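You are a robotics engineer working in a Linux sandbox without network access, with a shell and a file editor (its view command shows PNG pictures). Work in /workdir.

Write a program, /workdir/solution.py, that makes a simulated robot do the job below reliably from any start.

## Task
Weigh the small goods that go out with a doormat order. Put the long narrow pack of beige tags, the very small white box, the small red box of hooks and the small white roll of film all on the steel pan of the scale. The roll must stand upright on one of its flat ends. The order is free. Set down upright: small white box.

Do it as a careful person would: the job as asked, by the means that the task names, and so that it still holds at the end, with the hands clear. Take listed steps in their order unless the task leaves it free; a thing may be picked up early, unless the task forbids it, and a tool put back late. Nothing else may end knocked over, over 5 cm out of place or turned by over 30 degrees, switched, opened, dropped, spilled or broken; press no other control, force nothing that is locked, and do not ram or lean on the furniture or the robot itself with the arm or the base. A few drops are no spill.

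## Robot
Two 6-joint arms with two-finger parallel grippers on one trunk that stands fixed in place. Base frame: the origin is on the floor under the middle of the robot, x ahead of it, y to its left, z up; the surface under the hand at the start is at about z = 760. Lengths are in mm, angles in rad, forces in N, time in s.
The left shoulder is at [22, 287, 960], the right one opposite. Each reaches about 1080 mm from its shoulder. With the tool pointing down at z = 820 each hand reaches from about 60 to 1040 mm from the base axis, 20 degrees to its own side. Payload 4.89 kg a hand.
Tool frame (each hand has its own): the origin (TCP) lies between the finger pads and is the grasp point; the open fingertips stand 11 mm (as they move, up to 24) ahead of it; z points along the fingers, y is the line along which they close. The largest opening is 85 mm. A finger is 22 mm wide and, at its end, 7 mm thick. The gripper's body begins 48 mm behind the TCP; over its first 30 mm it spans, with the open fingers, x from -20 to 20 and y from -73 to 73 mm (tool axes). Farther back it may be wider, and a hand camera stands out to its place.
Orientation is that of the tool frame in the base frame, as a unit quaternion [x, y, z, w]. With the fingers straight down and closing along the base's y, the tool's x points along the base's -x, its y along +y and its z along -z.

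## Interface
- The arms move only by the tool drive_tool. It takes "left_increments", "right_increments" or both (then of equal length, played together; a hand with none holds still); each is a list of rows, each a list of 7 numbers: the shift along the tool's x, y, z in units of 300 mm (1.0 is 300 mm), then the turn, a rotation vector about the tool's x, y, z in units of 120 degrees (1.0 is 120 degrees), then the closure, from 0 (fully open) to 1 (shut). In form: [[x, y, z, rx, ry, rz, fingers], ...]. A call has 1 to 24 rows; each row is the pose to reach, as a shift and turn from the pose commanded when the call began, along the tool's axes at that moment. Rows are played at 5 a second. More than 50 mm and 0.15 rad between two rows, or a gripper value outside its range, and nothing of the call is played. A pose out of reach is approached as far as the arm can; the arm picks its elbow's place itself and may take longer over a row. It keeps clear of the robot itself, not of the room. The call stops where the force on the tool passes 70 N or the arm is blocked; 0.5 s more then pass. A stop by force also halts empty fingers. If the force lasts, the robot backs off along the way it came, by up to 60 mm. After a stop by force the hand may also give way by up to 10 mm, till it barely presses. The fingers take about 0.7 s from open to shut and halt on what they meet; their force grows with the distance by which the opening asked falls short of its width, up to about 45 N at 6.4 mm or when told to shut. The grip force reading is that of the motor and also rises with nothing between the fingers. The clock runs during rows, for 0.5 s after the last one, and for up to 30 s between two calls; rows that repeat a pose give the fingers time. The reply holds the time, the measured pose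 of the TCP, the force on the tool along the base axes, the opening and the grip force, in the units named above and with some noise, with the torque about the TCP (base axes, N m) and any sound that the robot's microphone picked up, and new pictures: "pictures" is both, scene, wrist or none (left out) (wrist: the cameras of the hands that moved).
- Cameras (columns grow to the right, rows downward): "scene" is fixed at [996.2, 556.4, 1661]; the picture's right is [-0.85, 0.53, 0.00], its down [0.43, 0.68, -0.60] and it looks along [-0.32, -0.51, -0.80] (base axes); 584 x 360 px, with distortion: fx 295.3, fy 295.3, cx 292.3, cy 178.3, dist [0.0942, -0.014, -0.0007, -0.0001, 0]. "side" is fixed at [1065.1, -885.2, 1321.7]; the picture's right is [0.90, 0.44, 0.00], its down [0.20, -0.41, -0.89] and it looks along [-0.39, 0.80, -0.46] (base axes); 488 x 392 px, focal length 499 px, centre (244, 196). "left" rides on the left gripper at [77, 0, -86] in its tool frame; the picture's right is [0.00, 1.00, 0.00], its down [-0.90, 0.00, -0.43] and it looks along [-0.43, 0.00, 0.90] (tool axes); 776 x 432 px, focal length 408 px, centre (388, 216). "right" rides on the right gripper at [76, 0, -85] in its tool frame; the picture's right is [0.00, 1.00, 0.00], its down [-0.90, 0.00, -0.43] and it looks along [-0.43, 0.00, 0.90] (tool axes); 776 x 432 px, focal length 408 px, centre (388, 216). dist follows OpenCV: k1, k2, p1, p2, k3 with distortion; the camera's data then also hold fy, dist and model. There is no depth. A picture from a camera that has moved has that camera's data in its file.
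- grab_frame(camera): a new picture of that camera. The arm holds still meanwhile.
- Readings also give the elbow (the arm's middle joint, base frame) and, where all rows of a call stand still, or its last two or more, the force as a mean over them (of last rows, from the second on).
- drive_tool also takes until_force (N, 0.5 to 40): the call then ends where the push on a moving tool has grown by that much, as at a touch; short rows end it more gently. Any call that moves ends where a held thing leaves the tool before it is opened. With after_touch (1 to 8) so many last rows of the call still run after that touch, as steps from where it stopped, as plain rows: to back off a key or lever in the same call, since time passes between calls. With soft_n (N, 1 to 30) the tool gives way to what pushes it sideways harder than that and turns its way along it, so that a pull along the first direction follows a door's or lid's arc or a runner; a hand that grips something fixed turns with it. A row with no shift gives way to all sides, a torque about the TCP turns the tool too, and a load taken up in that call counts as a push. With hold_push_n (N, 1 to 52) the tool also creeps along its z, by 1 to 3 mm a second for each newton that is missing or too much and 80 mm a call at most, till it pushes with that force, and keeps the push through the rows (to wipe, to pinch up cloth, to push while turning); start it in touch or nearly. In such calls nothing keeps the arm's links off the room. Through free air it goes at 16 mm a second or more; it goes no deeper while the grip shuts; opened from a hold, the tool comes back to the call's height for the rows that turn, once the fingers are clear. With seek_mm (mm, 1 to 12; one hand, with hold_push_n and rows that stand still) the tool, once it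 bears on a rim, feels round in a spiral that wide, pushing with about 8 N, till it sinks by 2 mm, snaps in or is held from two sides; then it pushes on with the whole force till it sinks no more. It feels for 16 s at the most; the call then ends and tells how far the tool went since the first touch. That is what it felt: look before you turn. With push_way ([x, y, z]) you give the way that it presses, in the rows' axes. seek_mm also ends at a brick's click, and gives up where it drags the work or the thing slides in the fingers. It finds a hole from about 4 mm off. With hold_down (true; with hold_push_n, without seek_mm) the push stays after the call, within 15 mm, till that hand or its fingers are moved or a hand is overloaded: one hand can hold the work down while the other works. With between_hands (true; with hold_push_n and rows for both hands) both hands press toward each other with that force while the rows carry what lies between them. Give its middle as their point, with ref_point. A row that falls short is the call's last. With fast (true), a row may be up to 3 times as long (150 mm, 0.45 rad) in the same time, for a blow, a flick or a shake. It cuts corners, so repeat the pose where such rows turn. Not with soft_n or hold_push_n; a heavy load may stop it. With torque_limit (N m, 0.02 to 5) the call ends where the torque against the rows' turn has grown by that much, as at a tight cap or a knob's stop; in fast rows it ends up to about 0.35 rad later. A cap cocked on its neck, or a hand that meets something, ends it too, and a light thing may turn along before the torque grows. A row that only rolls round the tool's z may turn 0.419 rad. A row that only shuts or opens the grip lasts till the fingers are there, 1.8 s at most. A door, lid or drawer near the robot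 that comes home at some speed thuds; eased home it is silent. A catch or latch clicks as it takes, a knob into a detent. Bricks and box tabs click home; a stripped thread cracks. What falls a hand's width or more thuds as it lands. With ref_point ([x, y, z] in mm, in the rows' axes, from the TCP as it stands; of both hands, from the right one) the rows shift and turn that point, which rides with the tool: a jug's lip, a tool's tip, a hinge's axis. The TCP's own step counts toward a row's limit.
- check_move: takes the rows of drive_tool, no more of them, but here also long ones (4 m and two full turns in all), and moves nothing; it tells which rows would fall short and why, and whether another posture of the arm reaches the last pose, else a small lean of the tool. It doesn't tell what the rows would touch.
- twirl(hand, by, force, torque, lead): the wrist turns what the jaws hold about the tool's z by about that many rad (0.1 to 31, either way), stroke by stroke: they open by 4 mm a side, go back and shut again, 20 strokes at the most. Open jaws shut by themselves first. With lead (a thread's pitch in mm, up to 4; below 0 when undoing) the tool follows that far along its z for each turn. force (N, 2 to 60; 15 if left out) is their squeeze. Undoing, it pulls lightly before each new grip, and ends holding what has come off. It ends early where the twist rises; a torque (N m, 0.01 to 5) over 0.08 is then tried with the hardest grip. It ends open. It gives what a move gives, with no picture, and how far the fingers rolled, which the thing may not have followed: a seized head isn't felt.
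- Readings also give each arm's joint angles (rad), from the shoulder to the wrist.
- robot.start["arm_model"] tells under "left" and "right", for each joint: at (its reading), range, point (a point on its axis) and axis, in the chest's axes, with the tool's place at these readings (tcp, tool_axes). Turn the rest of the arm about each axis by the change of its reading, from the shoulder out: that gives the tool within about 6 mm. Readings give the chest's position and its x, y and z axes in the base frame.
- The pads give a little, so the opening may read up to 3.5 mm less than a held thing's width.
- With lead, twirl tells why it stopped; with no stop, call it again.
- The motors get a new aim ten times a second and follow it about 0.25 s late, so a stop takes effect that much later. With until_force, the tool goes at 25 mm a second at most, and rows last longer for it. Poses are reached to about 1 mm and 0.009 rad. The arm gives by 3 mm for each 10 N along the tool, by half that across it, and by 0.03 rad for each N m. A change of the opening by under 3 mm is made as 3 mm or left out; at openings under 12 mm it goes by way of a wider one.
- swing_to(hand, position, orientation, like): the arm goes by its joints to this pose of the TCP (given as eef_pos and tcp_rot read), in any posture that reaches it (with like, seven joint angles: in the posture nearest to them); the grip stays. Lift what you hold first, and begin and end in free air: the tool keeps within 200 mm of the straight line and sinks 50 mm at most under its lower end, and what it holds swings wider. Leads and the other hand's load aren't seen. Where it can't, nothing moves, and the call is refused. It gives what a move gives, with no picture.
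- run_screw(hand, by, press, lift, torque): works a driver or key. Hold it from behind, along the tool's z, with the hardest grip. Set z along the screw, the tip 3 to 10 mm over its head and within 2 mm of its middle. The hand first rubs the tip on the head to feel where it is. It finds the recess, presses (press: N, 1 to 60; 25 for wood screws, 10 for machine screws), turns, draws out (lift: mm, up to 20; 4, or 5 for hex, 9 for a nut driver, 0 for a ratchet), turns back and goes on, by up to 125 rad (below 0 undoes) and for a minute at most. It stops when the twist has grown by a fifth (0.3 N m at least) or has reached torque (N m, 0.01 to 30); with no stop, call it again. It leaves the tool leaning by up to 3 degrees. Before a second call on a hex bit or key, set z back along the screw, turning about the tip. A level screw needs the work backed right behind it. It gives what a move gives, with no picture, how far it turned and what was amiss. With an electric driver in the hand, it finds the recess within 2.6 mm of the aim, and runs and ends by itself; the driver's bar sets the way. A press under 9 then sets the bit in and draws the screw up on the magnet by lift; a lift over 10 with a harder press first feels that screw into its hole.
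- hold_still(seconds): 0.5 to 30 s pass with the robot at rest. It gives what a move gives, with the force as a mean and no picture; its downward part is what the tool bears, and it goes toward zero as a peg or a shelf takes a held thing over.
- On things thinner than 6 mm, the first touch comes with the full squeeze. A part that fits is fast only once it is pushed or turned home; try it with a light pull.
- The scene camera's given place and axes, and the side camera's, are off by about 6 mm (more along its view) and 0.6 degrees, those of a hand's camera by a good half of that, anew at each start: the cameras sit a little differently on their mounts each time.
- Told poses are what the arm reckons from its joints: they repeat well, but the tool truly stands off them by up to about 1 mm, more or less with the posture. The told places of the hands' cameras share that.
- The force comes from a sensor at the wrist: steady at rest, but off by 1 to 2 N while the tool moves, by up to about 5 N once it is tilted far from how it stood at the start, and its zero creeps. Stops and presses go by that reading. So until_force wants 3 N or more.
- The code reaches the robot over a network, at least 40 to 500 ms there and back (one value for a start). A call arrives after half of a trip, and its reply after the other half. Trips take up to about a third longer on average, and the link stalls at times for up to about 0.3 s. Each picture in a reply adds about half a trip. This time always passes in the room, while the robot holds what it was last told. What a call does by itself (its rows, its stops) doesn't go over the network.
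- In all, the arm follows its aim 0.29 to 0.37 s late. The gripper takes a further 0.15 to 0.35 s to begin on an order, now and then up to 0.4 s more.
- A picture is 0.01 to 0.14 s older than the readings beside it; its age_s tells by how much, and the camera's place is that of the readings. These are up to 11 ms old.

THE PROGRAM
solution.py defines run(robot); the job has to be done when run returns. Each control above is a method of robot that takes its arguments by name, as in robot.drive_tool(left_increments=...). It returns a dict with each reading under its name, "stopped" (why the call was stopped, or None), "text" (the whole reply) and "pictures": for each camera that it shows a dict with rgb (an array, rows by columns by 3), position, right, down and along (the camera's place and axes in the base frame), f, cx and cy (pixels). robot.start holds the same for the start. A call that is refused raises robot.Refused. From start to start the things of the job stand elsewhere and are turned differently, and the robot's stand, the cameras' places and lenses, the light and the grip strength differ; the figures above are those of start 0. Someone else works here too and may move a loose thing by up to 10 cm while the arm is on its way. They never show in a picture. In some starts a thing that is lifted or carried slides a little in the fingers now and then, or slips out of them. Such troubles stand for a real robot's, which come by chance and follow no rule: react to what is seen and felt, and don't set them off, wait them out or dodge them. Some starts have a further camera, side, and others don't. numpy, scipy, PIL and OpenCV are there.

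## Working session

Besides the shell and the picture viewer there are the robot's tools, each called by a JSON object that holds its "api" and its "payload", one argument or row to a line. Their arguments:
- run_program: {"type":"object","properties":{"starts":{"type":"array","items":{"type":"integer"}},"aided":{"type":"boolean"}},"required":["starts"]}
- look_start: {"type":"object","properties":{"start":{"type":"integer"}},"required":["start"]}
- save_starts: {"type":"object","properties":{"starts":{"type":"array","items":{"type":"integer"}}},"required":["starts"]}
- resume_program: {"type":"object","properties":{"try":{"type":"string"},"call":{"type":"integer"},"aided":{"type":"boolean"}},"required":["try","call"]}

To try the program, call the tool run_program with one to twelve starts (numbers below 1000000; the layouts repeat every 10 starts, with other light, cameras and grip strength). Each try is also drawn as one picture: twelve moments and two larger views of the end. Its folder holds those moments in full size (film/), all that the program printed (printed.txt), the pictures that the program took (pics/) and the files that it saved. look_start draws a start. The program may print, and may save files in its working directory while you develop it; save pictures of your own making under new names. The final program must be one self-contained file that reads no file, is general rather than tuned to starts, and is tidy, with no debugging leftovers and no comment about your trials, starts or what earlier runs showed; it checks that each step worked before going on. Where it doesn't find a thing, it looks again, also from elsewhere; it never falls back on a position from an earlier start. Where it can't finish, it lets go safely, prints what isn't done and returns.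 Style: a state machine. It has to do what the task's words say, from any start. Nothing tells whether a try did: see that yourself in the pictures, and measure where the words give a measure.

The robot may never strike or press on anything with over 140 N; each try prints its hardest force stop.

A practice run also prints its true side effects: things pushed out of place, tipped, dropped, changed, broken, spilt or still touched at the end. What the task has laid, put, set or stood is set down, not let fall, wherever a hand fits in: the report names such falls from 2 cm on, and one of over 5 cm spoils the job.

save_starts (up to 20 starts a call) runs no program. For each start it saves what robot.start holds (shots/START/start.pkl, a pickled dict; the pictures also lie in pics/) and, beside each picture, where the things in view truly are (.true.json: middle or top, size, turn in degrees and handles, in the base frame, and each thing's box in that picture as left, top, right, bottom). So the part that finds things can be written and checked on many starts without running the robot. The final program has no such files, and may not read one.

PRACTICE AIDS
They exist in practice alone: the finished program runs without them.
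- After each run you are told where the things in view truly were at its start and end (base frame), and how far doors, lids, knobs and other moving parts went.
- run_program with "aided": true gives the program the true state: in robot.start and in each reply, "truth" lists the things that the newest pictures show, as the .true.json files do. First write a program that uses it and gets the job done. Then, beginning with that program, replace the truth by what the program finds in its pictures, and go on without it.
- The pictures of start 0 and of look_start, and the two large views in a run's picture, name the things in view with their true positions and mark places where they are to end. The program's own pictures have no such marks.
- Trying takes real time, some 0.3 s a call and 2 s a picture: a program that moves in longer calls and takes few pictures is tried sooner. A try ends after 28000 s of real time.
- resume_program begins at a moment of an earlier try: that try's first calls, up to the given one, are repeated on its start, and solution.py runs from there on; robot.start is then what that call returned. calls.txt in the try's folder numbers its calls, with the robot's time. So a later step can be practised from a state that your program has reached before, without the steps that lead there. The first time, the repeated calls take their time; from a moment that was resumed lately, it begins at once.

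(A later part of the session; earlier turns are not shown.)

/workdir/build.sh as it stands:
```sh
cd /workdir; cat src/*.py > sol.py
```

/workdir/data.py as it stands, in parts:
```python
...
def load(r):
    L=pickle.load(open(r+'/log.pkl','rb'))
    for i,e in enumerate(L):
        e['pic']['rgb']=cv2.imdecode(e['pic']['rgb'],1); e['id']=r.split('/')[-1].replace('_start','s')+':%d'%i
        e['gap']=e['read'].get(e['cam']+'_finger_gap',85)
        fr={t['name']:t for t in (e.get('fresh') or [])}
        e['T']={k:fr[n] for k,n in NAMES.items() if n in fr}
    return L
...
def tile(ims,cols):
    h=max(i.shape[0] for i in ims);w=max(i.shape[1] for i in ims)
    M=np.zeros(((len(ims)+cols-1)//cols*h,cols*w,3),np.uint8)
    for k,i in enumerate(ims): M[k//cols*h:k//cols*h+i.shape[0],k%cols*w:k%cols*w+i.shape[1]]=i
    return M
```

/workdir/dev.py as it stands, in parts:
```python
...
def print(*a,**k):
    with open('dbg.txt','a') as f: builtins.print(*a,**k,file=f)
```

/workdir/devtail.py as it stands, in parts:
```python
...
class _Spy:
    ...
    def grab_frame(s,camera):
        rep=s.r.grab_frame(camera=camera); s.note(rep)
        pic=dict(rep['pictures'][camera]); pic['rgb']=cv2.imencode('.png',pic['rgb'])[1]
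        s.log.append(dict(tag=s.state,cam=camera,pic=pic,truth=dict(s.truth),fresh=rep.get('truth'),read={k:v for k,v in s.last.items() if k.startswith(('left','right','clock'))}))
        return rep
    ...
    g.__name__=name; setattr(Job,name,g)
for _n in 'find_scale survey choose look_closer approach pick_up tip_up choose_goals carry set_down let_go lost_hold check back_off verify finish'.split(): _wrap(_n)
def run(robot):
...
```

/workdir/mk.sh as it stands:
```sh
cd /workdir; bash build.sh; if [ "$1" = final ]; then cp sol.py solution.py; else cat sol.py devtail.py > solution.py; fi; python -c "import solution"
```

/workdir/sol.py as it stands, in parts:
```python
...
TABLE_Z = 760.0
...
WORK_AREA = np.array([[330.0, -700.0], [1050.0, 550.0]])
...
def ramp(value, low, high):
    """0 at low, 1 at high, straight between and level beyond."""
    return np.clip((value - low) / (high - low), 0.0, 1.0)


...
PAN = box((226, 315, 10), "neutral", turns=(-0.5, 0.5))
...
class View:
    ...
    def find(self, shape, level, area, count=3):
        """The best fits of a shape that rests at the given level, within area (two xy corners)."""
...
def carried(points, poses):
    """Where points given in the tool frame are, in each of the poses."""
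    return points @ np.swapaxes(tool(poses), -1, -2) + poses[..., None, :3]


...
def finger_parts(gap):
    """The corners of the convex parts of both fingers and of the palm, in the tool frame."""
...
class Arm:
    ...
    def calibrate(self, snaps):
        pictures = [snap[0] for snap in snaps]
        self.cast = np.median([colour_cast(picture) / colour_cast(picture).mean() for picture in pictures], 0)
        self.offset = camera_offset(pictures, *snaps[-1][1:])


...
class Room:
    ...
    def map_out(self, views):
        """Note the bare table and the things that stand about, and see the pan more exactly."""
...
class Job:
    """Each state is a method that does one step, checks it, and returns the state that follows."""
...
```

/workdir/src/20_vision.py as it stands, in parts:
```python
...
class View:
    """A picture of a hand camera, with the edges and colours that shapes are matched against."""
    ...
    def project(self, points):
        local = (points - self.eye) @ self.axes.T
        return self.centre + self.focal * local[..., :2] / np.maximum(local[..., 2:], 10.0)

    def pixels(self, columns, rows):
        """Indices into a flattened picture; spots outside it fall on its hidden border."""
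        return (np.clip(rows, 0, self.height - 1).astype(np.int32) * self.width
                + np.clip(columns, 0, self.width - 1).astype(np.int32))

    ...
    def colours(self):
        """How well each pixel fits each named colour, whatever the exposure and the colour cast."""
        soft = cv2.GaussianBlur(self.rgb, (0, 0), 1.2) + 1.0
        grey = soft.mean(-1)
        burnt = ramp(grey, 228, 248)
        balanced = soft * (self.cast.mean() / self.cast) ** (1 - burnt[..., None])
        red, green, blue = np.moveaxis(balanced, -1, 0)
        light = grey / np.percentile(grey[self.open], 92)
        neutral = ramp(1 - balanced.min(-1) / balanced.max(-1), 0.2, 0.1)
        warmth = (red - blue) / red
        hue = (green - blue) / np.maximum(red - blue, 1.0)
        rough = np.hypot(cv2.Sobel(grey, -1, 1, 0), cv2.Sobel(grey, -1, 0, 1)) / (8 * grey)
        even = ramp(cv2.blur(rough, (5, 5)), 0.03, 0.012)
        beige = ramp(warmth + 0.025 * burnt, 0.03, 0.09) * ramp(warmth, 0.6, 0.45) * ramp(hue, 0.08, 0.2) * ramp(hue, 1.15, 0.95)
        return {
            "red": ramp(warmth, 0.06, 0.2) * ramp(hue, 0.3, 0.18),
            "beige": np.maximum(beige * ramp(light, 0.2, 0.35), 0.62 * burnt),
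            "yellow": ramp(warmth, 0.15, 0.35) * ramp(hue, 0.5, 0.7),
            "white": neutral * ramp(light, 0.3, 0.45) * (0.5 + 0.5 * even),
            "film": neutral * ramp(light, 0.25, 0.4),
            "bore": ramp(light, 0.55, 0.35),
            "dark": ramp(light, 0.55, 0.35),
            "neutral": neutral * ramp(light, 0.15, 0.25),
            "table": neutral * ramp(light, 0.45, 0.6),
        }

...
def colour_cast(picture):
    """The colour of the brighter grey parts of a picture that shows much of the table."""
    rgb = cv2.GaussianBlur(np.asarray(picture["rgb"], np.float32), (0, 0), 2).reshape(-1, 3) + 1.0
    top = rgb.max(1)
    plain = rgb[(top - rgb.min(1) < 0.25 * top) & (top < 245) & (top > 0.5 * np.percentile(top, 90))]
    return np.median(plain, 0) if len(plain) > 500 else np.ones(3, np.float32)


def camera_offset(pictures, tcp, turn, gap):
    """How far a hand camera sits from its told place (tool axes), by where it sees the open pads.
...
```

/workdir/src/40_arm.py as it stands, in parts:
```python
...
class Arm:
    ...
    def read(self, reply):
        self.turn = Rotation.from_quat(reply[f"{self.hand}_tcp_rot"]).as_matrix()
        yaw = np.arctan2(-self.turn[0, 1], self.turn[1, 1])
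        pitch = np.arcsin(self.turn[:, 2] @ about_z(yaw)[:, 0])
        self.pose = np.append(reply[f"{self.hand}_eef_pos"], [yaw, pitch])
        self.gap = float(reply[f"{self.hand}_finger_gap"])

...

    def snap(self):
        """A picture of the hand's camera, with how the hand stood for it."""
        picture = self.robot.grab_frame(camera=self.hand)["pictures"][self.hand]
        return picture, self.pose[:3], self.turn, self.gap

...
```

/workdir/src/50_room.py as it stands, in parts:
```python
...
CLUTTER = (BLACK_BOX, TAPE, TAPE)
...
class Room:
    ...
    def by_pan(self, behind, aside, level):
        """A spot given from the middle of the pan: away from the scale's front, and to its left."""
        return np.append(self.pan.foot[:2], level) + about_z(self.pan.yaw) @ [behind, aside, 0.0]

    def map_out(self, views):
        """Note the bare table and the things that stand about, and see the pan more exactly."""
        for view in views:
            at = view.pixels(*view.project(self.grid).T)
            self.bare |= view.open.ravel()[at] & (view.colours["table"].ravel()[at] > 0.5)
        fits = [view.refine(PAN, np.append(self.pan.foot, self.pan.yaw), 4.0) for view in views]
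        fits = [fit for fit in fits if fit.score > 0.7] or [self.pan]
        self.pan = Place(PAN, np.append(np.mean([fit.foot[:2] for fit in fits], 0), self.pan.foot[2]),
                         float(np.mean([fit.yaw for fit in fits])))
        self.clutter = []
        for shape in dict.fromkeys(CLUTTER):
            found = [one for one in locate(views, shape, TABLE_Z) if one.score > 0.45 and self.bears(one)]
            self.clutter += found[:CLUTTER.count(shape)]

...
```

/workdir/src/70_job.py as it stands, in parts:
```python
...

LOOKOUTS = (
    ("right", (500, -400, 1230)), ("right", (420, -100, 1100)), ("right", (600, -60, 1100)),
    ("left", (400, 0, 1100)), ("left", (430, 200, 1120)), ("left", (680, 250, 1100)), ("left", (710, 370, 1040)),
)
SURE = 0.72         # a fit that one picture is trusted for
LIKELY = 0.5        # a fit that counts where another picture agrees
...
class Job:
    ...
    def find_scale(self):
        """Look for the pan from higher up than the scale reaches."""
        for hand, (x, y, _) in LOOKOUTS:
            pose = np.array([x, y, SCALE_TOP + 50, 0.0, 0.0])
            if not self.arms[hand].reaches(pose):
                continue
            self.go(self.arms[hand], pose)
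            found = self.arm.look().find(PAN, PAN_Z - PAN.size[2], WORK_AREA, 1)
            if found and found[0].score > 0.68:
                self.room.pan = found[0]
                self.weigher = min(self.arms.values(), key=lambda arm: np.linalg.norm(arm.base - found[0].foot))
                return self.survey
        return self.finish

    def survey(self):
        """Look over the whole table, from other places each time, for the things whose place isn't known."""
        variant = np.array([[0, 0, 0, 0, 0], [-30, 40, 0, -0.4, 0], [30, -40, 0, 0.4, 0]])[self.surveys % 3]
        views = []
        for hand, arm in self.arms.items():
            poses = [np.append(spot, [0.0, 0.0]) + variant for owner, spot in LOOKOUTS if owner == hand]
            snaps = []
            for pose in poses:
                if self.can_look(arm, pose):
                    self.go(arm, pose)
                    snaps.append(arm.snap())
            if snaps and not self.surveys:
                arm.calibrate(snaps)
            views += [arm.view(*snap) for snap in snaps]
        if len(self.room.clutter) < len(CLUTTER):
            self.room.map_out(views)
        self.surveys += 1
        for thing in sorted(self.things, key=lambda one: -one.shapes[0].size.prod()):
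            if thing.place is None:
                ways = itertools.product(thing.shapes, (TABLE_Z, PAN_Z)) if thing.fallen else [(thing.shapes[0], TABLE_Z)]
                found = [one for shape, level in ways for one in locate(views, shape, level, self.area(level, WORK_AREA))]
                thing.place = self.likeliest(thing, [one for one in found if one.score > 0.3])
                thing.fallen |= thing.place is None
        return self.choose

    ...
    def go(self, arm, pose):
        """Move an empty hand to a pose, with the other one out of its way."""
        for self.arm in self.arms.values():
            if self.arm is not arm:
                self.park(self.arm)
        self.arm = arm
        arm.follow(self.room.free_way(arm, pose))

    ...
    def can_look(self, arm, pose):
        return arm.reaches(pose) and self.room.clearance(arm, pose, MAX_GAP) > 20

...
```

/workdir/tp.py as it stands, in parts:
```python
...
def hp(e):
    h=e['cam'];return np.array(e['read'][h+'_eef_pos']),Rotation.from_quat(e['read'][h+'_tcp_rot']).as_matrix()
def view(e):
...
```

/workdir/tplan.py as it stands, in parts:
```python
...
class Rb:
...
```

View /workdir/runs/007_start2/film.png

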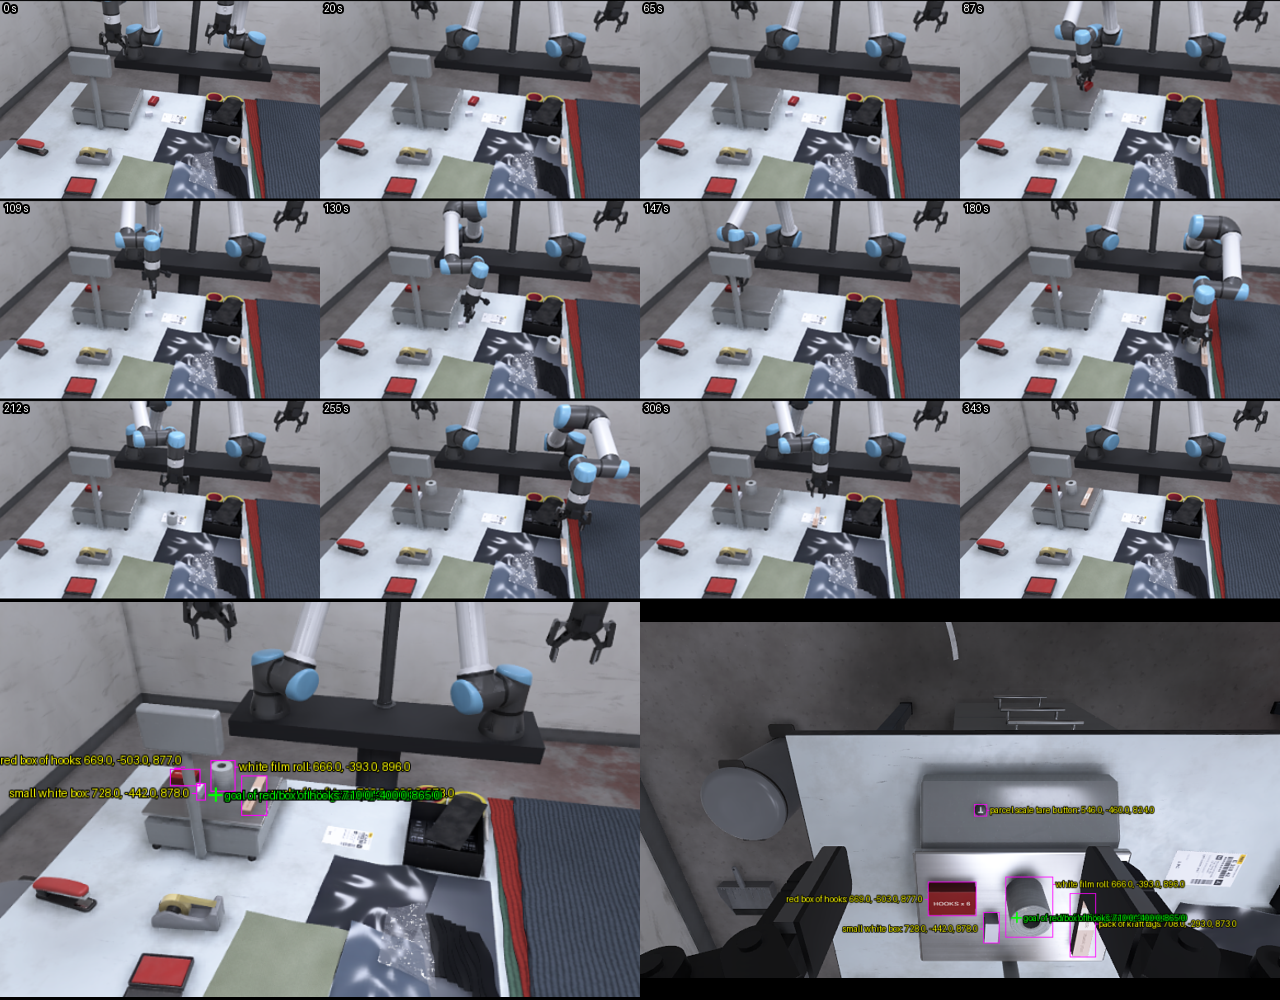

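```bash
cd /workdir && cat > tb.py <<'E'
from tp import *
from tplan import Rb
L=load(sys.argv[1]);J=Job(Rb(2));R=J.room
S=[e for e in L if e['tag'].startswith('survey')][:7];ims=[];V=[]
for h,a in J.arms.items():
    sn=[(e['pic'],*hp(e),e['gap']) for e in S if e['cam']==h];a.calibrate(sn);print(a.offset,[s[3] for s in sn]);V+=[a.view(*s) for s in sn]
    g=np.max([np.mean(s[0]['rgb'],-1) for s in sn],0);print(np.median(g));ims.append(np.dstack([g,g,np.where(g<.5*np.median(g),255,g)]).astype(np.uint8))
R.pan=V[0].find(PAN,855,WORK_AREA,1)[0];R.map_out(V)
b=R.bare.reshape(R.CELLS).astype(np.uint8)*255;ims.append(cv2.resize(np.dstack([b]*3),None,fx=2,fy=2,interpolation=0)[:432])
ims+=[e['pic']['rgb'][:,:,::-1] for e in (S[3],S[6],L[19])]
cv2.imwrite('v/a.png',tile(ims,2))
E
python tb.py runs/007_start2
```

```text
[ 0.42117496 -1.86294907 -5.533605  ] [85.1, 85.1, 85.1]
182.0
[0. 0. 0.] [85.1, 85.1, 85.1, 85.1]
192.66666666666666
```

View /workdir/v/a.png

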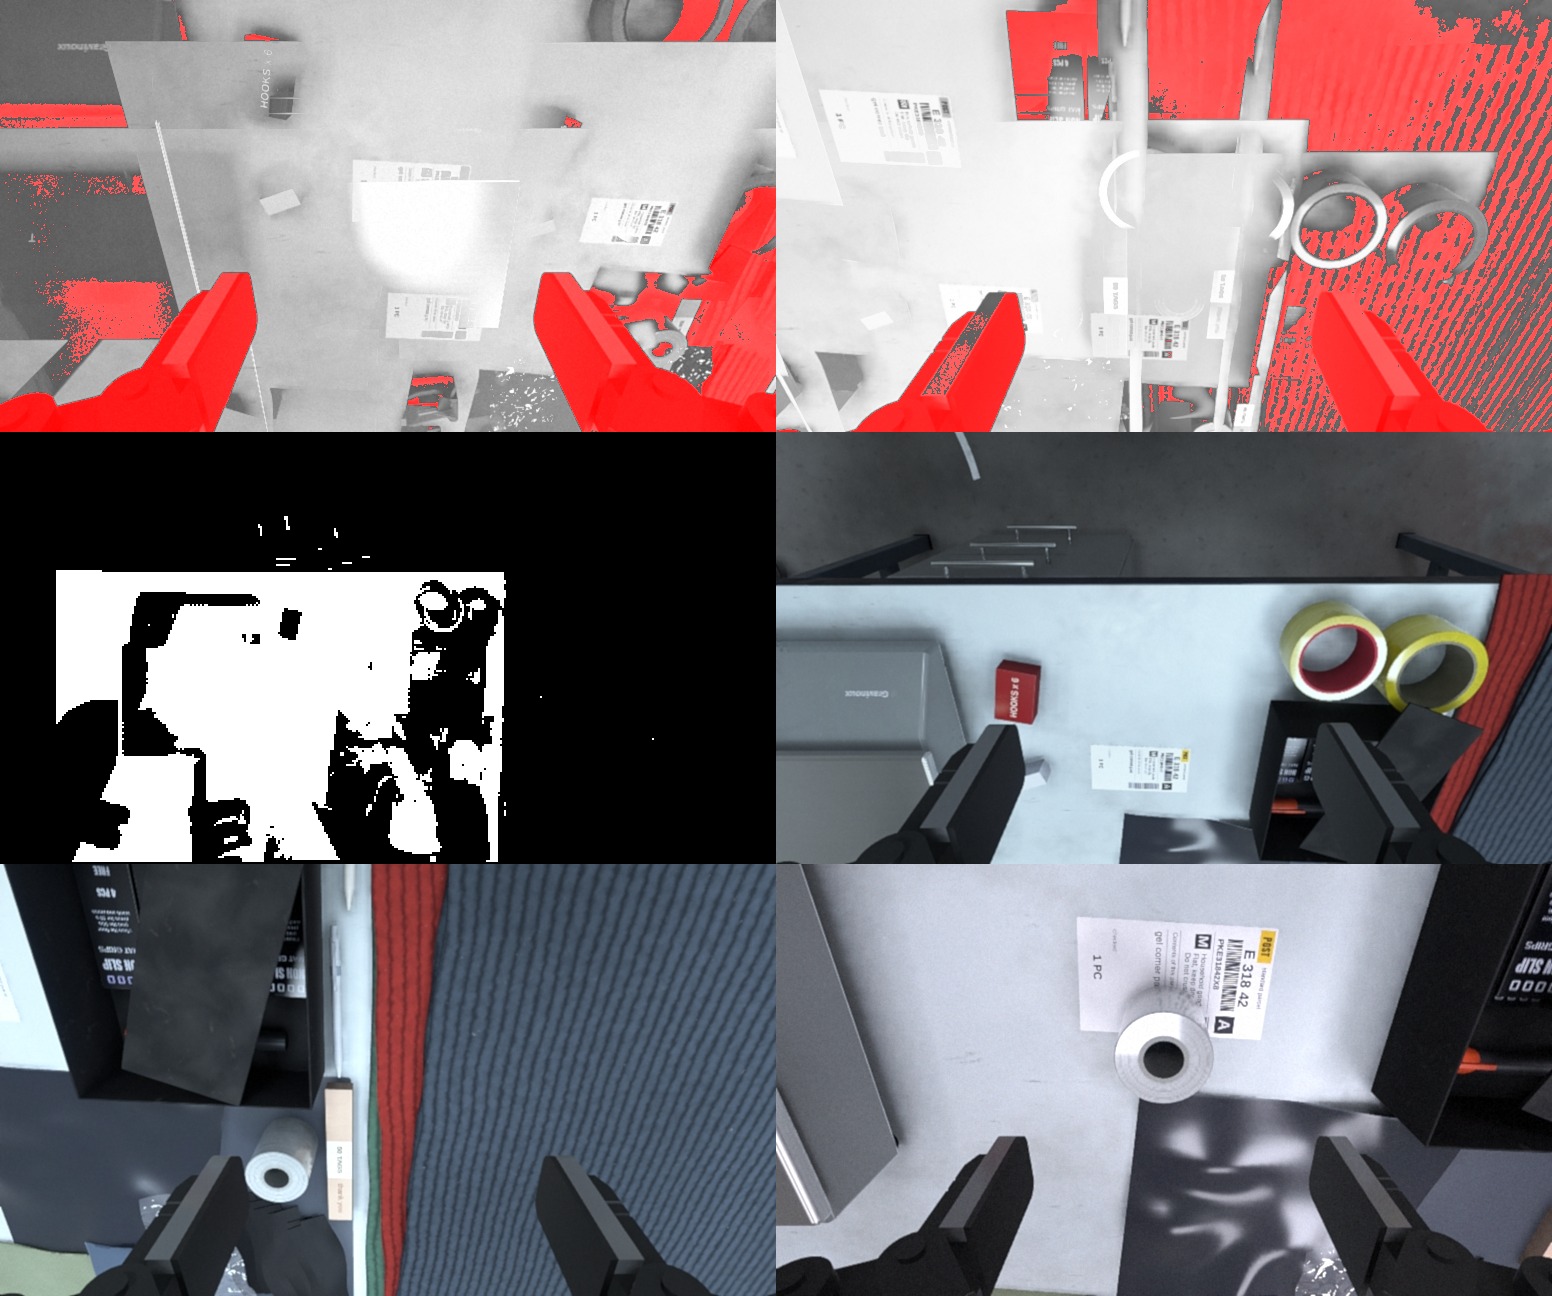

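```bash
cd /workdir && python - <<'E'
s=open('src/40_arm.py').read()
a=s.index("    def snap(self)")
s=s[:a]+'''    def picture(self):
        return self.robot.grab_frame(camera=self.hand)["pictures"][self.hand]

    def look(self):
        picture = self.picture()
        return View(picture, picture["position"] + self.turn @ self.offset, colour_cast(picture) if self.cast is None else self.cast,
                    [carried(part, self.pose) for part in finger_parts(self.gap)])

    def calibrate(self, pictures):
        """Learn the camera's colour cast and true place from pictures of bare table, the last taken just now."""
        self.cast = colour_cast(pictures[-1])
        self.offset = camera_offset(pictures, self.pose[:3], self.turn, self.gap)
'''
open('src/40_arm.py','w').write(s)
s=open('src/70_job.py').read()
s=s.replace("""key=lambda arm: np.linalg.norm(arm.base - found[0].foot))
                return self.survey
        return self.finish
""","""key=lambda arm: np.linalg.norm(arm.base - found[0].foot))
                return self.calibrate
        return self.finish

    def calibrate(self):
        \"\"\"Let each hand camera see its own fingers against the light table beside the scale.\"\"\"
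        for arm in self.arms.values():
            pictures = []
            for behind, aside in ((-240, 310), (-310, 350)):
                self.go(arm, np.append(self.room.by_pan(behind, aside, TABLE_Z + 200), [0.0, 0.0]))
                pictures.append(arm.picture())
            arm.calibrate(pictures)
        return self.survey
""")
a=s.index("        variant = np.array(");b=s.index("        if len(self.room.clutter) < len(CLUTTER)")
s=s[:a]+'''        variant = np.array([[0, 0, 0, 0, 0], [-30, 40, 0, -0.4, 0], [30, -40, 0, 0.4, 0]])[self.surveys % 3]
        views = []
        for hand, spot in reversed(LOOKOUTS):
            pose = np.append(spot, [0.0, 0.0]) + variant
            if self.can_look(self.arms[hand], pose):
                self.go(self.arms[hand], pose)
                views.append(self.arm.look())
'''+s[b:]
a=s.index("LOOKOUTS = (");b=s.index("SURE =")
s=s[:a]+'''LOOKOUTS = (
    ("right", (500, -400, 1230)), ("right", (420, -100, 1100)), ("right", (620, -60, 1100)),
    ("left", (710, 350, 1040)), ("left", (680, 230, 1100)), ("left", (450, 150, 1100)),
)
'''+s[b:]
open('src/70_job.py','w').write(s)
s=open('src/50_room.py').read()
s=s.replace("""        for view in views:
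            at = view.pixels(*view.project(self.grid).T)
            self.bare |= view.open.ravel()[at] & (view.colours["table"].ravel()[at] > 0.5)
""","""        votes = np.zeros(len(self.grid))
        for view in views:
            at = view.pixels(*view.project(self.grid).T)
            votes += view.open.ravel()[at] * (view.colours["table"].ravel()[at] - 0.6)
        self.bare = votes > 0
""")
open('src/50_room.py','w').write(s)
s=open('src/20_vision.py').read()
s=s.replace('''"table": neutral * ramp(light, 0.45, 0.6),''','''"table": neutral * ramp(light, 0.45, 0.6) * even,''')
open('src/20_vision.py','w').write(s)
s=open('devtail.py').read()
s=s.replace("'find_scale survey","'find_scale calibrate survey")
open('devtail.py','w').write(s)
E
bash mk.sh
```

```text
(no output)
```

{"api": "run_program", "payload": {
  "starts": [9,4,11,16,17,8],
  "aided": true
}}

```text
start 9: the program ran to its end; ended at 383 s after 134 calls; force stops 0; side effects: none; picture: runs/008_start9/film.png
truly, at the start (base frame, mm): white film roll middle [878.0, 215.0, 792.0], turned -90.0 degrees; parcel scale pan top [710.0, -450.0, 865.0], turned -90.0 degrees; pack of kraft tags middle [892.0, 267.0, 769.0], turned -93.0 degrees; small white box middle [662.0, -248.0, 773.0], turned 35.0 degrees; red box of hooks middle [598.0, -147.0, 772.0], turned 157.0 degrees; parcel scale tare button middle [546.0, -510.0, 824.0], slid to -0.0 (shut 0.0, open 2.0); parcel scale middle [690.0, -450.0, 970.0], turned -90.0 degrees; white ballpoint pen middle [583.0, 291.0, 766.0], turned -93.0 degrees; yellow parcel tape middle [536.0, 234.0, 784.0], turned -90.0 degrees; grey doormat middle [769.0, 606.0, 775.0], its own corners [[384.0, 901.0, 730.0], [380.0,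 383.0, 731.0], [1163.0, 326.0, 778.0], [1179.0, 811.0, 778.0]], 100% lying open
truly, at the end (base frame, mm): white film roll middle [671.0, -444.0, 896.0], turned -92.0 degrees; parcel scale pan top [710.0, -450.0, 865.0], turned -90.0 degrees; pack of kraft tags middle [710.0, -344.0, 873.0], turned -90.0 degrees; small white box middle [741.0, -504.0, 878.0], turned 90.0 degrees; red box of hooks middle [668.0, -554.0, 877.0], turned 180.0 degrees; parcel scale tare button middle [546.0, -510.0, 824.0], slid to -0.0 (shut 0.0, open 2.0)
truly, parts that move: parcel scale tare button slides from 0 (shut) to 2 (open) mm: -0 at the start, -0 to -0 on the way, -0 at the end; stapler arm turns from 0 (shut) to 9 (open) degrees: -0 at the start, -0 to -0 on the way, -0 at the end
All four things are on the pan.

start 4: the program ran to its end; ended at 355 s after 141 calls; force stops 0; side effects: none; picture: runs/008_start4/film.png
truly, at the start (base frame, mm): white film roll middle [878.0, 265.0, 792.0], turned -90.0 degrees; parcel scale pan top [710.0, -400.0, 865.0], turned -90.0 degrees; pack of kraft tags middle [892.0, 317.0, 769.0], turned -93.0 degrees; small white box middle [697.0, -123.0, 773.0], turned 55.0 degrees; red box of hooks middle [482.0, -153.0, 772.0], turned -29.0 degrees; parcel scale middle [690.0, -400.0, 970.0], turned -90.0 degrees; parcel scale tare button middle [546.0, -460.0, 824.0], slid to -0.0 (shut 0.0, open 2.0); white ballpoint pen middle [583.0, 341.0, 766.0], turned -93.0 degrees; yellow parcel tape middle [536.0, 284.0, 784.0], turned -90.0 degrees
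truly, at the end (base frame, mm): white film roll middle [670.0, -391.0, 896.0], turned -90.0 degrees; parcel scale pan top [710.0, -400.0, 865.0], turned -90.0 degrees; pack of kraft tags middle [711.0, -291.0, 873.0], turned -90.0 degrees; small white box middle [731.0, -441.0, 878.0], turned 90.0 degrees; red box of hooks middle [672.0, -501.0, 877.0], turned 0.0 degrees; parcel scale tare button middle [546.0, -460.0, 824.0], slid to -0.0 (shut 0.0, open 2.0)
truly, parts that move: parcel scale tare button slides from 0 (shut) to 2 (open) mm: -0 at the start, -0 to -0 on the way, -0 at the end; top drawer unit drawer slides from 0 (shut) to 455 (open) mm: 0 at the start, 0 to 0 on the way, 0 at the end; stapler arm turns from 0 (shut) to 9 (open) degrees: -0 at the start, -0 to -0 on the way, -0 at the end
All four things are on the pan.

start 11: the program ran to its end; ended at 364 s after 141 calls; force stops 0; side effects: box divider tipped; box divider was pushed out of place; picture: runs/008_start11/film.png
truly, at the start (base frame, mm): white film roll middle [892.0, 198.0, 792.0], turned -176.0 degrees; parcel scale pan top [710.0, -450.0, 865.0], turned -90.0 degrees; pack of kraft tags middle [892.0, 268.0, 769.0], turned -92.0 degrees; small white box middle [756.0, -28.0, 773.0], turned -27.0 degrees; red box of hooks middle [589.0, -213.0, 772.0], turned 135.0 degrees; parcel scale middle [690.0, -450.0, 970.0], turned -90.0 degrees
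truly, at the end (base frame, mm): white film roll middle [665.0, -441.0, 896.0], turned -178.0 degrees; parcel scale pan top [710.0, -450.0, 865.0], turned -90.0 degrees; pack of kraft tags middle [706.0, -341.0, 873.0], turned -90.0 degrees; small white box middle [724.0, -501.0, 878.0], turned -90.0 degrees; red box of hooks middle [666.0, -551.0, 877.0], turned -179.0 degrees; parcel scale tare button middle [546.0, -510.0, 824.0], slid to -0.0 (shut 0.0, open 2.0)
truly, parts that move: parcel scale tare button slides from 0 (shut) to 2 (open) mm: -0 at the start, -0 to -0 on the way, -0 at the end; stapler arm turns from 0 (shut) to 9 (open) degrees: -0 at the start, -0 to -0 on the way, -0 at the end
All four things are on the pan.

start 16: the program ran to its end; ended at 419 s after 146 calls; force stops 0; side effects: none; picture: runs/008_start16/film.png
truly, at the start (base frame, mm): white film roll middle [778.0, 315.0, 792.0], turned -90.0 degrees; parcel scale pan top [610.0, -350.0, 865.0], turned -90.0 degrees; pack of kraft tags middle [792.0, 368.0, 769.0], turned -92.0 degrees; small white box middle [637.0, -58.0, 773.0], turned -49.0 degrees; red box of hooks middle [469.0, -109.0, 772.0], turned -29.0 degrees; parcel scale middle [590.0, -350.0, 970.0], turned -90.0 degrees; black divider board middle [572.0, 297.0, 835.0], turned -111.0 degrees; mat grip pack middle [563.0, 201.0, 776.0], turned -93.0 degrees; mat grip pack middle [559.0, 201.0, 768.0], turned -93.0 degrees; mat grip pack middle [561.0, 246.0, 776.0], turned -93.0 degrees; black grip box middle [597.0, 267.0, 797.0], turned -93.0 degrees; mat grip pack middle [569.0, 245.0, 768.0], turned -93.0 degrees; amber parcel tape middle [418.0, 229.0, 782.0], turned -90.0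 degrees; mat grip pack middle [571.0, 290.0, 776.0], turned -93.0 degrees; mat grip pack middle [567.0, 290.0, 768.0], turned -93.0 degrees; orange crayon marker middle [659.0, 256.0, 774.0], turned 177.0 degrees
truly, at the end (base frame, mm): white film roll middle [567.0, -342.0, 896.0], turned -89.0 degrees; parcel scale pan top [610.0, -350.0, 865.0], turned -90.0 degrees; pack of kraft tags middle [606.0, -242.0, 873.0], turned -89.0 degrees; small white box middle [627.0, -401.0, 878.0], turned -90.0 degrees; red box of hooks middle [568.0, -452.0, 877.0], turned 1.0 degrees; parcel scale tare button middle [446.0, -410.0, 824.0], slid to -0.0 (shut 0.0, open 2.0); parcel scale middle [590.0, -350.0, 970.0], turned -90.0 degrees; yellow parcel tape middle [436.0, 334.0, 784.0], turned -90.0 degrees; black divider board middle [568.0, 298.0, 835.0], turned -110.0 degrees; white ballpoint pen middle [482.0, 391.0, 766.0], turned -93.0 degrees
truly, parts that move: stapler arm turns from 0 (shut) to 9 (open) degrees: -0 at the start, -0 to -0 on the way, -0 at the end; parcel scale tare button slides from 0 (shut) to 2 (open) mm: -0 at the start, -0 to -0 on the way, -0 at the end
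All four things are on the pan.

start 17: the program ran to its end; ended at 417 s after 168 calls; force stops 0; side effects: none; picture: runs/008_start17/film.png
truly, at the start (base frame, mm): white film roll middle [828.0, 265.0, 792.0], turned -90.0 degrees; parcel scale pan top [660.0, -400.0, 865.0], turned -90.0 degrees; pack of kraft tags middle [842.0, 318.0, 769.0], turned -92.0 degrees; small white box middle [540.0, -25.0, 773.0], turned -43.0 degrees; red box of hooks middle [718.0, -151.0, 772.0], turned 62.0 degrees; black divider board middle [622.0, 247.0, 835.0], turned -111.0 degrees; mat grip pack middle [613.0, 151.0, 776.0], turned -93.0 degrees; amber parcel tape middle [468.0, 179.0, 782.0], turned -90.0 degrees; mat grip pack middle [609.0, 151.0, 768.0], turned -93.0 degrees; mat grip pack middle [611.0, 196.0, 776.0], turned -93.0 degrees; mat grip pack middle [619.0, 195.0, 768.0], turned -93.0 degrees; black grip box middle [647.0, 217.0, 797.0], turned -93.0 degrees; parcel scale middle [640.0, -400.0, 970.0], turned -90.0 degrees; parcel scale tare button middle [496.0, -460.0, 824.0], slid to -0.0 (shut 0.0, open 2.0); mat grip pack middle [621.0, 240.0, 776.0], turned -93.0 degrees; mat grip pack middle [617.0, 240.0, 768.0], turned -93.0 degrees
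truly, at the end (base frame, mm): white film roll middle [622.0, -394.0, 896.0], turned -84.0 degrees; parcel scale pan top [660.0, -400.0, 865.0], turned -90.0 degrees; pack of kraft tags middle [660.0, -293.0, 873.0], turned -89.0 degrees; small white box middle [681.0, -453.0, 878.0], turned -89.0 degrees; red box of hooks middle [623.0, -504.0, 877.0], turned 91.0 degrees; parcel scale tare button middle [496.0, -460.0, 824.0], slid to -0.0 (shut 0.0, open 2.0); parcel scale middle [640.0, -400.0, 970.0], turned -90.0 degrees
truly, parts that move: parcel scale tare button slides from 0 (shut) to 2 (open) mm: -0 at the start, -0 to -0 on the way, -0 at the end; stapler arm turns from 0 (shut) to 9 (open) degrees: -0 at the start, -0 to -0 on the way, -0 at the end
All four things are on the pan.

start 8: the program ran to its end; ended at 420 s after 161 calls; force stops 0; side effects: none; picture: runs/008_start8/film.png
truly, at the start (base frame, mm): white film roll middle [828.0, 215.0, 792.0], turned -90.0 degrees; parcel scale pan top [660.0, -450.0, 865.0], turned -90.0 degrees; pack of kraft tags middle [842.0, 268.0, 769.0], turned -92.0 degrees; small white box middle [445.0, 42.0, 773.0], turned 70.0 degrees; red box of hooks middle [496.0, -145.0, 772.0], turned 174.0 degrees; black divider board middle [622.0, 197.0, 835.0], turned -111.0 degrees; black grip box middle [647.0, 167.0, 797.0], turned -93.0 degrees; mat grip pack middle [611.0, 146.0, 776.0], turned -93.0 degrees; mat grip pack middle [613.0, 101.0, 776.0], turned -93.0 degrees; mat grip pack middle [619.0, 235.0, 776.0], turned -93.0 degrees; mat grip pack middle [619.0, 145.0, 768.0], turned -93.0 degrees; yellow parcel tape middle [486.0, 234.0, 784.0], turned -90.0 degrees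; amber parcel tape middle [468.0, 129.0, 782.0], turned -90.0 degrees; mat grip pack middle [609.0, 101.0, 768.0], turned -93.0 degrees; parcel scale tare button middle [496.0, -510.0, 824.0], slid to -0.0 (shut 0.0, open 2.0); parcel scale middle [640.0, -450.0, 970.0], turned -90.0 degrees
truly, at the end (base frame, mm): white film roll middle [619.0, -436.0, 896.0], turned -79.0 degrees; parcel scale pan top [660.0, -450.0, 865.0], turned -90.0 degrees; pack of kraft tags middle [659.0, -337.0, 873.0], turned -91.0 degrees; small white box middle [679.0, -486.0, 878.0], turned 90.0 degrees; red box of hooks middle [617.0, -546.0, 877.0], turned 179.0 degrees; parcel scale tare button middle [496.0, -510.0, 824.0], slid to -0.0 (shut 0.0, open 2.0); parcel scale middle [640.0, -450.0, 970.0], turned -90.0 degrees
truly, parts that move: parcel scale tare button slides from 0 (shut) to 2 (open) mm: -0 at the start, -0 to -0 on the way, -0 at the end; top drawer unit drawer slides from 0 (shut) to 455 (open) mm: 0 at the start, 0 to 0 on the way, 0 at the end; stapler arm turns from 0 (shut) to 9 (open) degrees: -0 at the start, -0 to -0 on the way, -0 at the end
All four things are on the pan.
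```

```bash
cd /workdir; cat > ds.sh <<'E'
# compact digest of a try's log: survey, oddities only
for r in "$@"; do echo "== $r $(cat $r/printed.txt | tail -2)"; python - $r/dbg.txt <<'P'
import sys,re
L=open(sys.argv[1]).read().split('\n');errs=[];sc=[]
for i,l in enumerate(L):
    m=re.search(r's(\d\.\d\d)(?: err \[(.*?)\] tilt (\S+))?',l)
    normal=re.search(r'find_scale>calibrate|calibrate>survey|look_closer>approach|approach>pick_up|pick_up>choose_goals|carry>set_down|set_down>check|check>choose|choose>verify|verify>finish|finish>None|changed by as much',l)
    odd=not normal
    if normal and m and re.search('look_closer|approach>|check>',l):
        if float(m[1])<.75 or (m[2] and (max(abs(int(v)) for v in m[2].split())>4 or float(m[3])>3)): odd=True
        if 'look_closer' in l and (' p 0.00' not in l or 'TIP' in l): odd=True
    if 'None' in l and 'finish>None' not in l: odd=True
    if l.startswith('    ') and m and float(m[1])>.6 and not l.startswith('    pan'): odd=False
    if odd and l.strip(): print(re.sub(r'\s+',' ',l).replace('; the commanded pose is now the me','')[:150])
P
done
E
bash ds.sh runs/008*
```

```text
== runs/008_start11 All four things are on the pan.
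 43.2 #25 p11 survey>choose (34s) pan 226x315x10 [ 701 -451 855] y-0 s0.00
 [array([0., 0., 0.]), array([0., 0., 0.])]
 77.1 #27 p12 look_closer>approach (1s) red 70x45x24 [ 583 -212 760] y-46 s0.95 err [-6 1 0] tilt 0 | right yaw -46 p 0.00 w 45 sh 0 op 69
 87.3 #32 p13 approach>choose (1s) red 70x45x24 [ 583 -212 760] y-46 s0.95 err [-73 39 0] tilt 0
 89.1 #34 p14 look_closer>approach (2s) red 70x45x24 [ 648 -248 760] y-44 s0.92 err [-8 3 0] tilt 0 | right yaw -44 p 0.50 w 45 sh -10 op 69
 97.1 #38 p15 approach>pick_up (2s) red 70x45x24 [ 650 -250 760] y-44 s0.92 err [-6 1 0] tilt 0
 183.6 #73 p21 approach>pick_up (1s) roll 58x58x62 [890 193 760] y0 s0.98 err [-2 -5 -1] tilt 0
 259.7 #103 p25 check>choose (2s) roll 58x58x62 [ 660 -443 865] y0 s0.95 err [-5 -2 0] tilt 0
 269.5 #106 p26 look_closer>approach (2s) pack 165x26x16 [890 263 760] y-4 s0.86 err [-2 -5 -1] tilt 1 | left yaw -4 p 0.00 w 26 sh 0 op 50
 276.1 #109 p27 approach>pick_up (1s) pack 165x26x16 [890 263 760] y-3 s0.86 err [-2 -5 -1] tilt 1
 320.8 #124 p29 look_closer>approach (2s) pack 165x26x16 [549 -72 760] y-0 s0.98 err [-5 -2 0] tilt 0 | right yaw -0 p 0.00 w 26 sh 0 op 50
 326.9 #127 p30 approach>pick_up (1s) pack 165x26x16 [549 -72 760] y-0 s0.98 err [-5 -2 0] tilt 0
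== runs/008_start16 All four things are on the pan.
 52.5 #25 p11 survey>choose (38s) pan 226x315x10 [ 605 -352 855] y1 s0.00
 pack of tags 165x26x16 [791 371 760] y-3 s0.60
 [array([-0.8, 1.6, 4.7]), array([ 0.2, -4.5, 0.6])]
 stop#51 stopped in row 13 (right hand): the held thing left the tool; the commanded pose is now th [ 646. -119. 832.] 0.0 [-0.5, 0.3, -0.1]
 152.3 #51 p16 carry RAISED Slipped()
 158.7 #54 p16 lost_hold>check (0s) 
== runs/008_start17 All four things are on the pan.
 43.8 #25 p11 survey>choose (36s) pan 226x315x10 [ 662 -403 855] y1 s0.00
 101x101x46 [483 283 760] y0 s0.52
 [array([-0.3, -1.3, -4. ]), array([ 1.8, -2.3, 4.9])]
 stop#51 stopped in row 6 (right hand): the held thing left the tool; the commanded pose is now the [556. -59. 821.] 0.0 [-0.3, 1.8, 0.4]
 132.6 #51 p16 carry RAISED Slipped()
 138.1 #54 p16 lost_hold>check (0s) 
 stop#65 stopped in row 7 (right hand): the held thing left the tool; the commanded pose is now the [548. -71. 816.] 0.0 [-0.8, 1.1, -0.2]
 162.6 #65 p19 carry RAISED Slipped()
 168.3 #68 p19 lost_hold>check (0s) 
 187.1 #77 p22 approach>choose (1s) small 40x21x26 [542 -33 760] y48 s0.83 err [ 29 -90 0] tilt 0
== runs/008_start4 All four things are on the pan.
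 42.4 #25 p11 survey>choose (37s) pan 226x315x10 [ 710 -401 855] y0 s0.00
 [array([-2. , -0.8, 0.4]), array([ 3.1, 0.6, -4.6])]
 85.8 #32 p13 approach>choose (1s) red 70x45x24 [ 482 -152 760] y-29 s0.95 err [-64 21 0] tilt 0
 87.5 #34 p14 look_closer>approach (2s) red 70x45x24 [ 545 -172 760] y-29 s0.92 err [-1 1 0] tilt 0 | right yaw -29 p 0.25 w 45 sh -10 op 69
== runs/008_start8 All four things are on the pan.
 46.4 #25 p11 survey>choose (36s) pan 226x315x10 [ 657 -446 855] y-0 s0.00
 [array([ 2.9, -2.7, -4. ]), array([ 2.6, -2. , -4.1])]
 stop#51 stopped in row 19 (right hand): the held thing left the tool; the commanded pose is now th [ 520. -200. 820.] 0.0 [-0.1, 0.6, 0.1]
 142.7 #51 p16 carry RAISED Slipped()
 148.5 #54 p16 lost_hold>check (0s) 
 158.8 #58 p18 look_closer>approach (3s) small 40x21x26 [ 499 -148 760] y-13 s0.73 err [-2 1 0] tilt 0 | right yaw -13 p 0.00 w 21 sh 0 op 45
 166.3 #61 p19 approach>pick_up (1s) small 40x21x26 [ 499 -148 760] y-13 s0.73 err [-2 1 0] tilt 0
 stop#101 stopped in row 7 (right hand): the held thing left the tool; the commanded pose is now the [ 565. -112. 849.] 4.0 [-0.5, 0.1, 0.3]
 270.5 #101 p25 carry RAISED Slipped()
 276.1 #104 p25 lost_hold>check (0s) 
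== runs/008_start9 All four things are on the pan.
 49.3 #25 p11 survey>choose (37s) pan 226x315x10 [ 709 -454 855] y-1 s0.00
 [array([4.8, 4.5, 3.1]), array([1. , 0.9, 2.5])]
 129.8 #44 p15 look_closer>approach (2s) small 40x21x26 [ 662 -247 760] y-55 s0.80 err [0 1 0] tilt 0 | right yaw -55 p 0.25 w 21 sh -6 op 45
```

```bash
cd /workdir && cat > tv.py <<'E'
from data import *
import sys
L=load(sys.argv[1]);ims=[]
sc=float(sys.argv[2]);cols=int(sys.argv[3])
for i in map(int,sys.argv[4:]):
    e=L[i];im=cv2.resize(e['pic']['rgb'][:,:,::-1],None,fx=sc,fy=sc,interpolation=cv2.INTER_AREA).copy()
    cv2.putText(im,'%d %s %s'%(i,e['cam'],e['tag'][:20]),(4,14),0,.5,(0,255,0),1);ims.append(im)
cv2.imwrite('v/a.png',tile(ims,cols))
E
python - <<'E'
from data import *
for r in ('runs/008_start11','runs/008_start16'):
    L=load(r);last=None
    for i,e in enumerate(L):
        for t in e['fresh'] or []:
            if 'divider' in t['name']: print(i,e['tag'][:22],t['centre'],t['yaw'],t['tilt'],end=' | ')
    print()
E
grep -n "roll\|pack\|carry" runs/008_start11/dbg.txt | cut -c1-140 | tail -22; python tv.py runs/008_start11 0.6 3 1 2 3 4 19 20 25 26 27
```

```text
1 calibrate  [672.0, 197.0, 835.0] -111.0 0 | 2 calibrate  [672.0, 197.0, 835.0] -111.0 0 | 3 calibrate  [672.0, 197.0, 835.0] -111.0 0 | 4 calibrate  [672.0, 197.0, 835.0] -111.0 0 | 5 survey  [672.0, 197.0, 835.0] -111.0 0 | 6 survey  [672.0, 197.0, 835.0] -111.0 0 | 7 survey  [672.0, 197.0, 835.0] -111.0 0 | 8 survey  [672.0, 197.0, 835.0] -111.0 0 | 11 look_closer red box of [672.0, 197.0, 835.0] -111.0 0 | 12 approach red box of ho [672.0, 197.0, 835.0] -111.0 0 | 13 look_closer red box of [672.0, 197.0, 835.0] -111.0 0 | 14 approach red box of ho [672.0, 197.0, 835.0] -111.0 0 | 16 look_closer small whit [672.0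, 197.0, 835.0] -111.0 0 | 17 approach small white b [672.0, 197.0, 835.0] -111.0 0 | 19 look_closer roll of fi [672.0, 197.0, 835.0] -111.0 0 | 21 check roll of film [672.0, 197.0, 835.0] -111.0 0 | 22 look_closer roll of fi [672.0, 197.0, 835.0] -111.0 0 | 23 approach roll of film [672.0, 197.0, 835.0] -111.0 0 | 25 look_closer pack of ta [672.0, 197.0, 835.0] -111.0 0 | 27 check pack of tags [618.0, 99.0, 815.0] -137.0 37 | 28 look_closer pack of ta [618.0, 99.0, 815.0] -137.0 37 | 29 approach pack of tags [618.0, 99.0, 815.0] -137.0 37 | 
0 find_scale  [572.0, 297.0, 835.0] -111.0 0 | 1 calibrate  [572.0, 297.0, 835.0] -111.0 0 | 2 calibrate  [572.0, 297.0, 835.0] -111.0 0 | 3 calibrate  [572.0, 297.0, 835.0] -111.0 0 | 4 calibrate  [572.0, 297.0, 835.0] -111.0 0 | 5 survey  [572.0, 297.0, 835.0] -111.0 0 | 6 survey  [572.0, 297.0, 835.0] -111.0 0 | 7 survey  [572.0, 297.0, 835.0] -111.0 0 | 8 survey  [572.0, 297.0, 835.0] -111.0 0 | 9 survey  [572.0, 297.0, 835.0] -111.0 0 | 10 survey  [572.0, 297.0, 835.0] -111.0 0 | 11 look_closer red box of [572.0, 297.0, 835.0] -111.0 0 | 12 approach red box of ho [572.0, 297.0, 835.0] -111.0 0 | 13 check red box of hooks [572.0, 297.0, 835.0] -111.0 0 | 14 look_closer small whit [572.0, 297.0, 835.0] -111.0 0 | 15 approach small white b [572.0, 297.0, 835.0] -111.0 0 | 17 look_closer small whit [572.0, 297.0, 835.0] -111.0 0 | 19 check small white box [572.0, 297.0, 835.0] -111.0 0 | 20 look_closer roll of fi [572.0, 297.0, 835.0] -111.0 0 | 21 approach roll of film [572.0, 297.0, 835.0] -111.0 0 | 22 check roll of film [572.0, 297.0, 835.0] -111.0 0 | 23 look_closer roll of fi [572.0, 297.0, 835.0] -111.0 0 | 24 approach roll of film [572.0, 297.0, 835.0] -111.0 0 | 25 check roll of film [572.0, 297.0, 835.0] -111.0 0 | 26 look_closer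 pack of ta [572.0, 297.0, 835.0] -111.0 0 | 28 check pack of tags [568.0, 298.0, 835.0] -110.0 0 | 29 look_closer pack of ta [568.0, 298.0, 835.0] -110.0 0 | 30 approach pack of tags [568.0, 298.0, 835.0] -110.0 0 | 31 check pack of tags [568.0, 298.0, 835.0] -110.0 0 | 32 verify pack of tags [568.0, 298.0, 835.0] -110.0 0 | 
9:    roll of film 58x58x62 [891 196 760] y0 s0.97
10:    pack of tags 165x26x16 [888 265 760] y-4 s0.79
17: 113.8 #43 p15 carry>set_down (1s) to 70x45x24 [ 661 -551  865] y-0 s0.00
24: 156.6 #60 p18 carry>set_down (1s) to 40x21x26 [ 721 -501  865] y-0 s0.00
28: 179.1 #70 p20 look_closer>approach (1s) roll 58x58x62 [889 194 760] y0 s0.98 err [-3 -4 -1] tilt 0 | left yaw 0 p 0.00 w 58 sh 0 op 82
29: 183.6 #73 p21 approach>pick_up (1s) roll 58x58x62 [890 193 760] y0 s0.98 err [-2 -5 -1] tilt 0
31: 201.9 #78 p21 carry>set_down (2s) to 58x58x62 [611 -51 760] y0 s0.00
34: 215.2 #85 p22 check>choose (1s) roll 58x58x62 [613 -53 760] y0 s0.82 err [-1 -3  0] tilt 0
35: 224.6 #88 p23 look_closer>approach (1s) roll 58x58x62 [610 -52 760] y0 s0.86 err [-4 -2  0] tilt 0 | right yaw 0 p 0.00 w 58 sh 0 op 82
36: 228.8 #91 p24 approach>pick_up (1s) roll 58x58x62 [610 -52 760] y0 s0.86 err [-4 -2  0] tilt 0
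38: 246.5 #96 p24 carry>set_down (1s) to 58x58x62 [ 661 -441  865] y-0 s0.00
41: 259.7 #103 p25 check>choose (2s) roll 58x58x62 [ 660 -443  865] y0 s0.95 err [-5 -2  0] tilt 0
42: 269.5 #106 p26 look_closer>approach (2s) pack 165x26x16 [890 263 760] y-4 s0.86 err [-2 -5 -1] tilt 1 | left yaw -4 p 0.00 w 26 sh 0 op 
43: 276.1 #109 p27 approach>pick_up (1s) pack 165x26x16 [890 263 760] y-3 s0.86 err [-2 -5 -1] tilt 1
45: 297.3 #114 p27 carry>set_down (4s) to 165x26x16 [551 -71 760] y0 s0.00
48: 310.4 #121 p28 check>choose (2s) pack 165x26x16 [552 -73 760] y-1 s0.98 err [-2 -3  0] tilt 0
49: 320.8 #124 p29 look_closer>approach (2s) pack 165x26x16 [549 -72 760] y-0 s0.98 err [-5 -2  0] tilt 0 | right yaw -0 p 0.00 w 26 sh 0 op
50: 326.9 #127 p30 approach>pick_up (1s) pack 165x26x16 [549 -72 760] y-0 s0.98 err [-5 -2  0] tilt 0
52: 341.6 #131 p30 carry>set_down (1s) to 165x26x16 [ 701 -341  865] y-0 s0.00
55: 355.0 #138 p31 check>choose (2s) pack 165x26x16 [ 702 -344  865] y-0 s0.95 err [-4 -3  0] tilt 0
```

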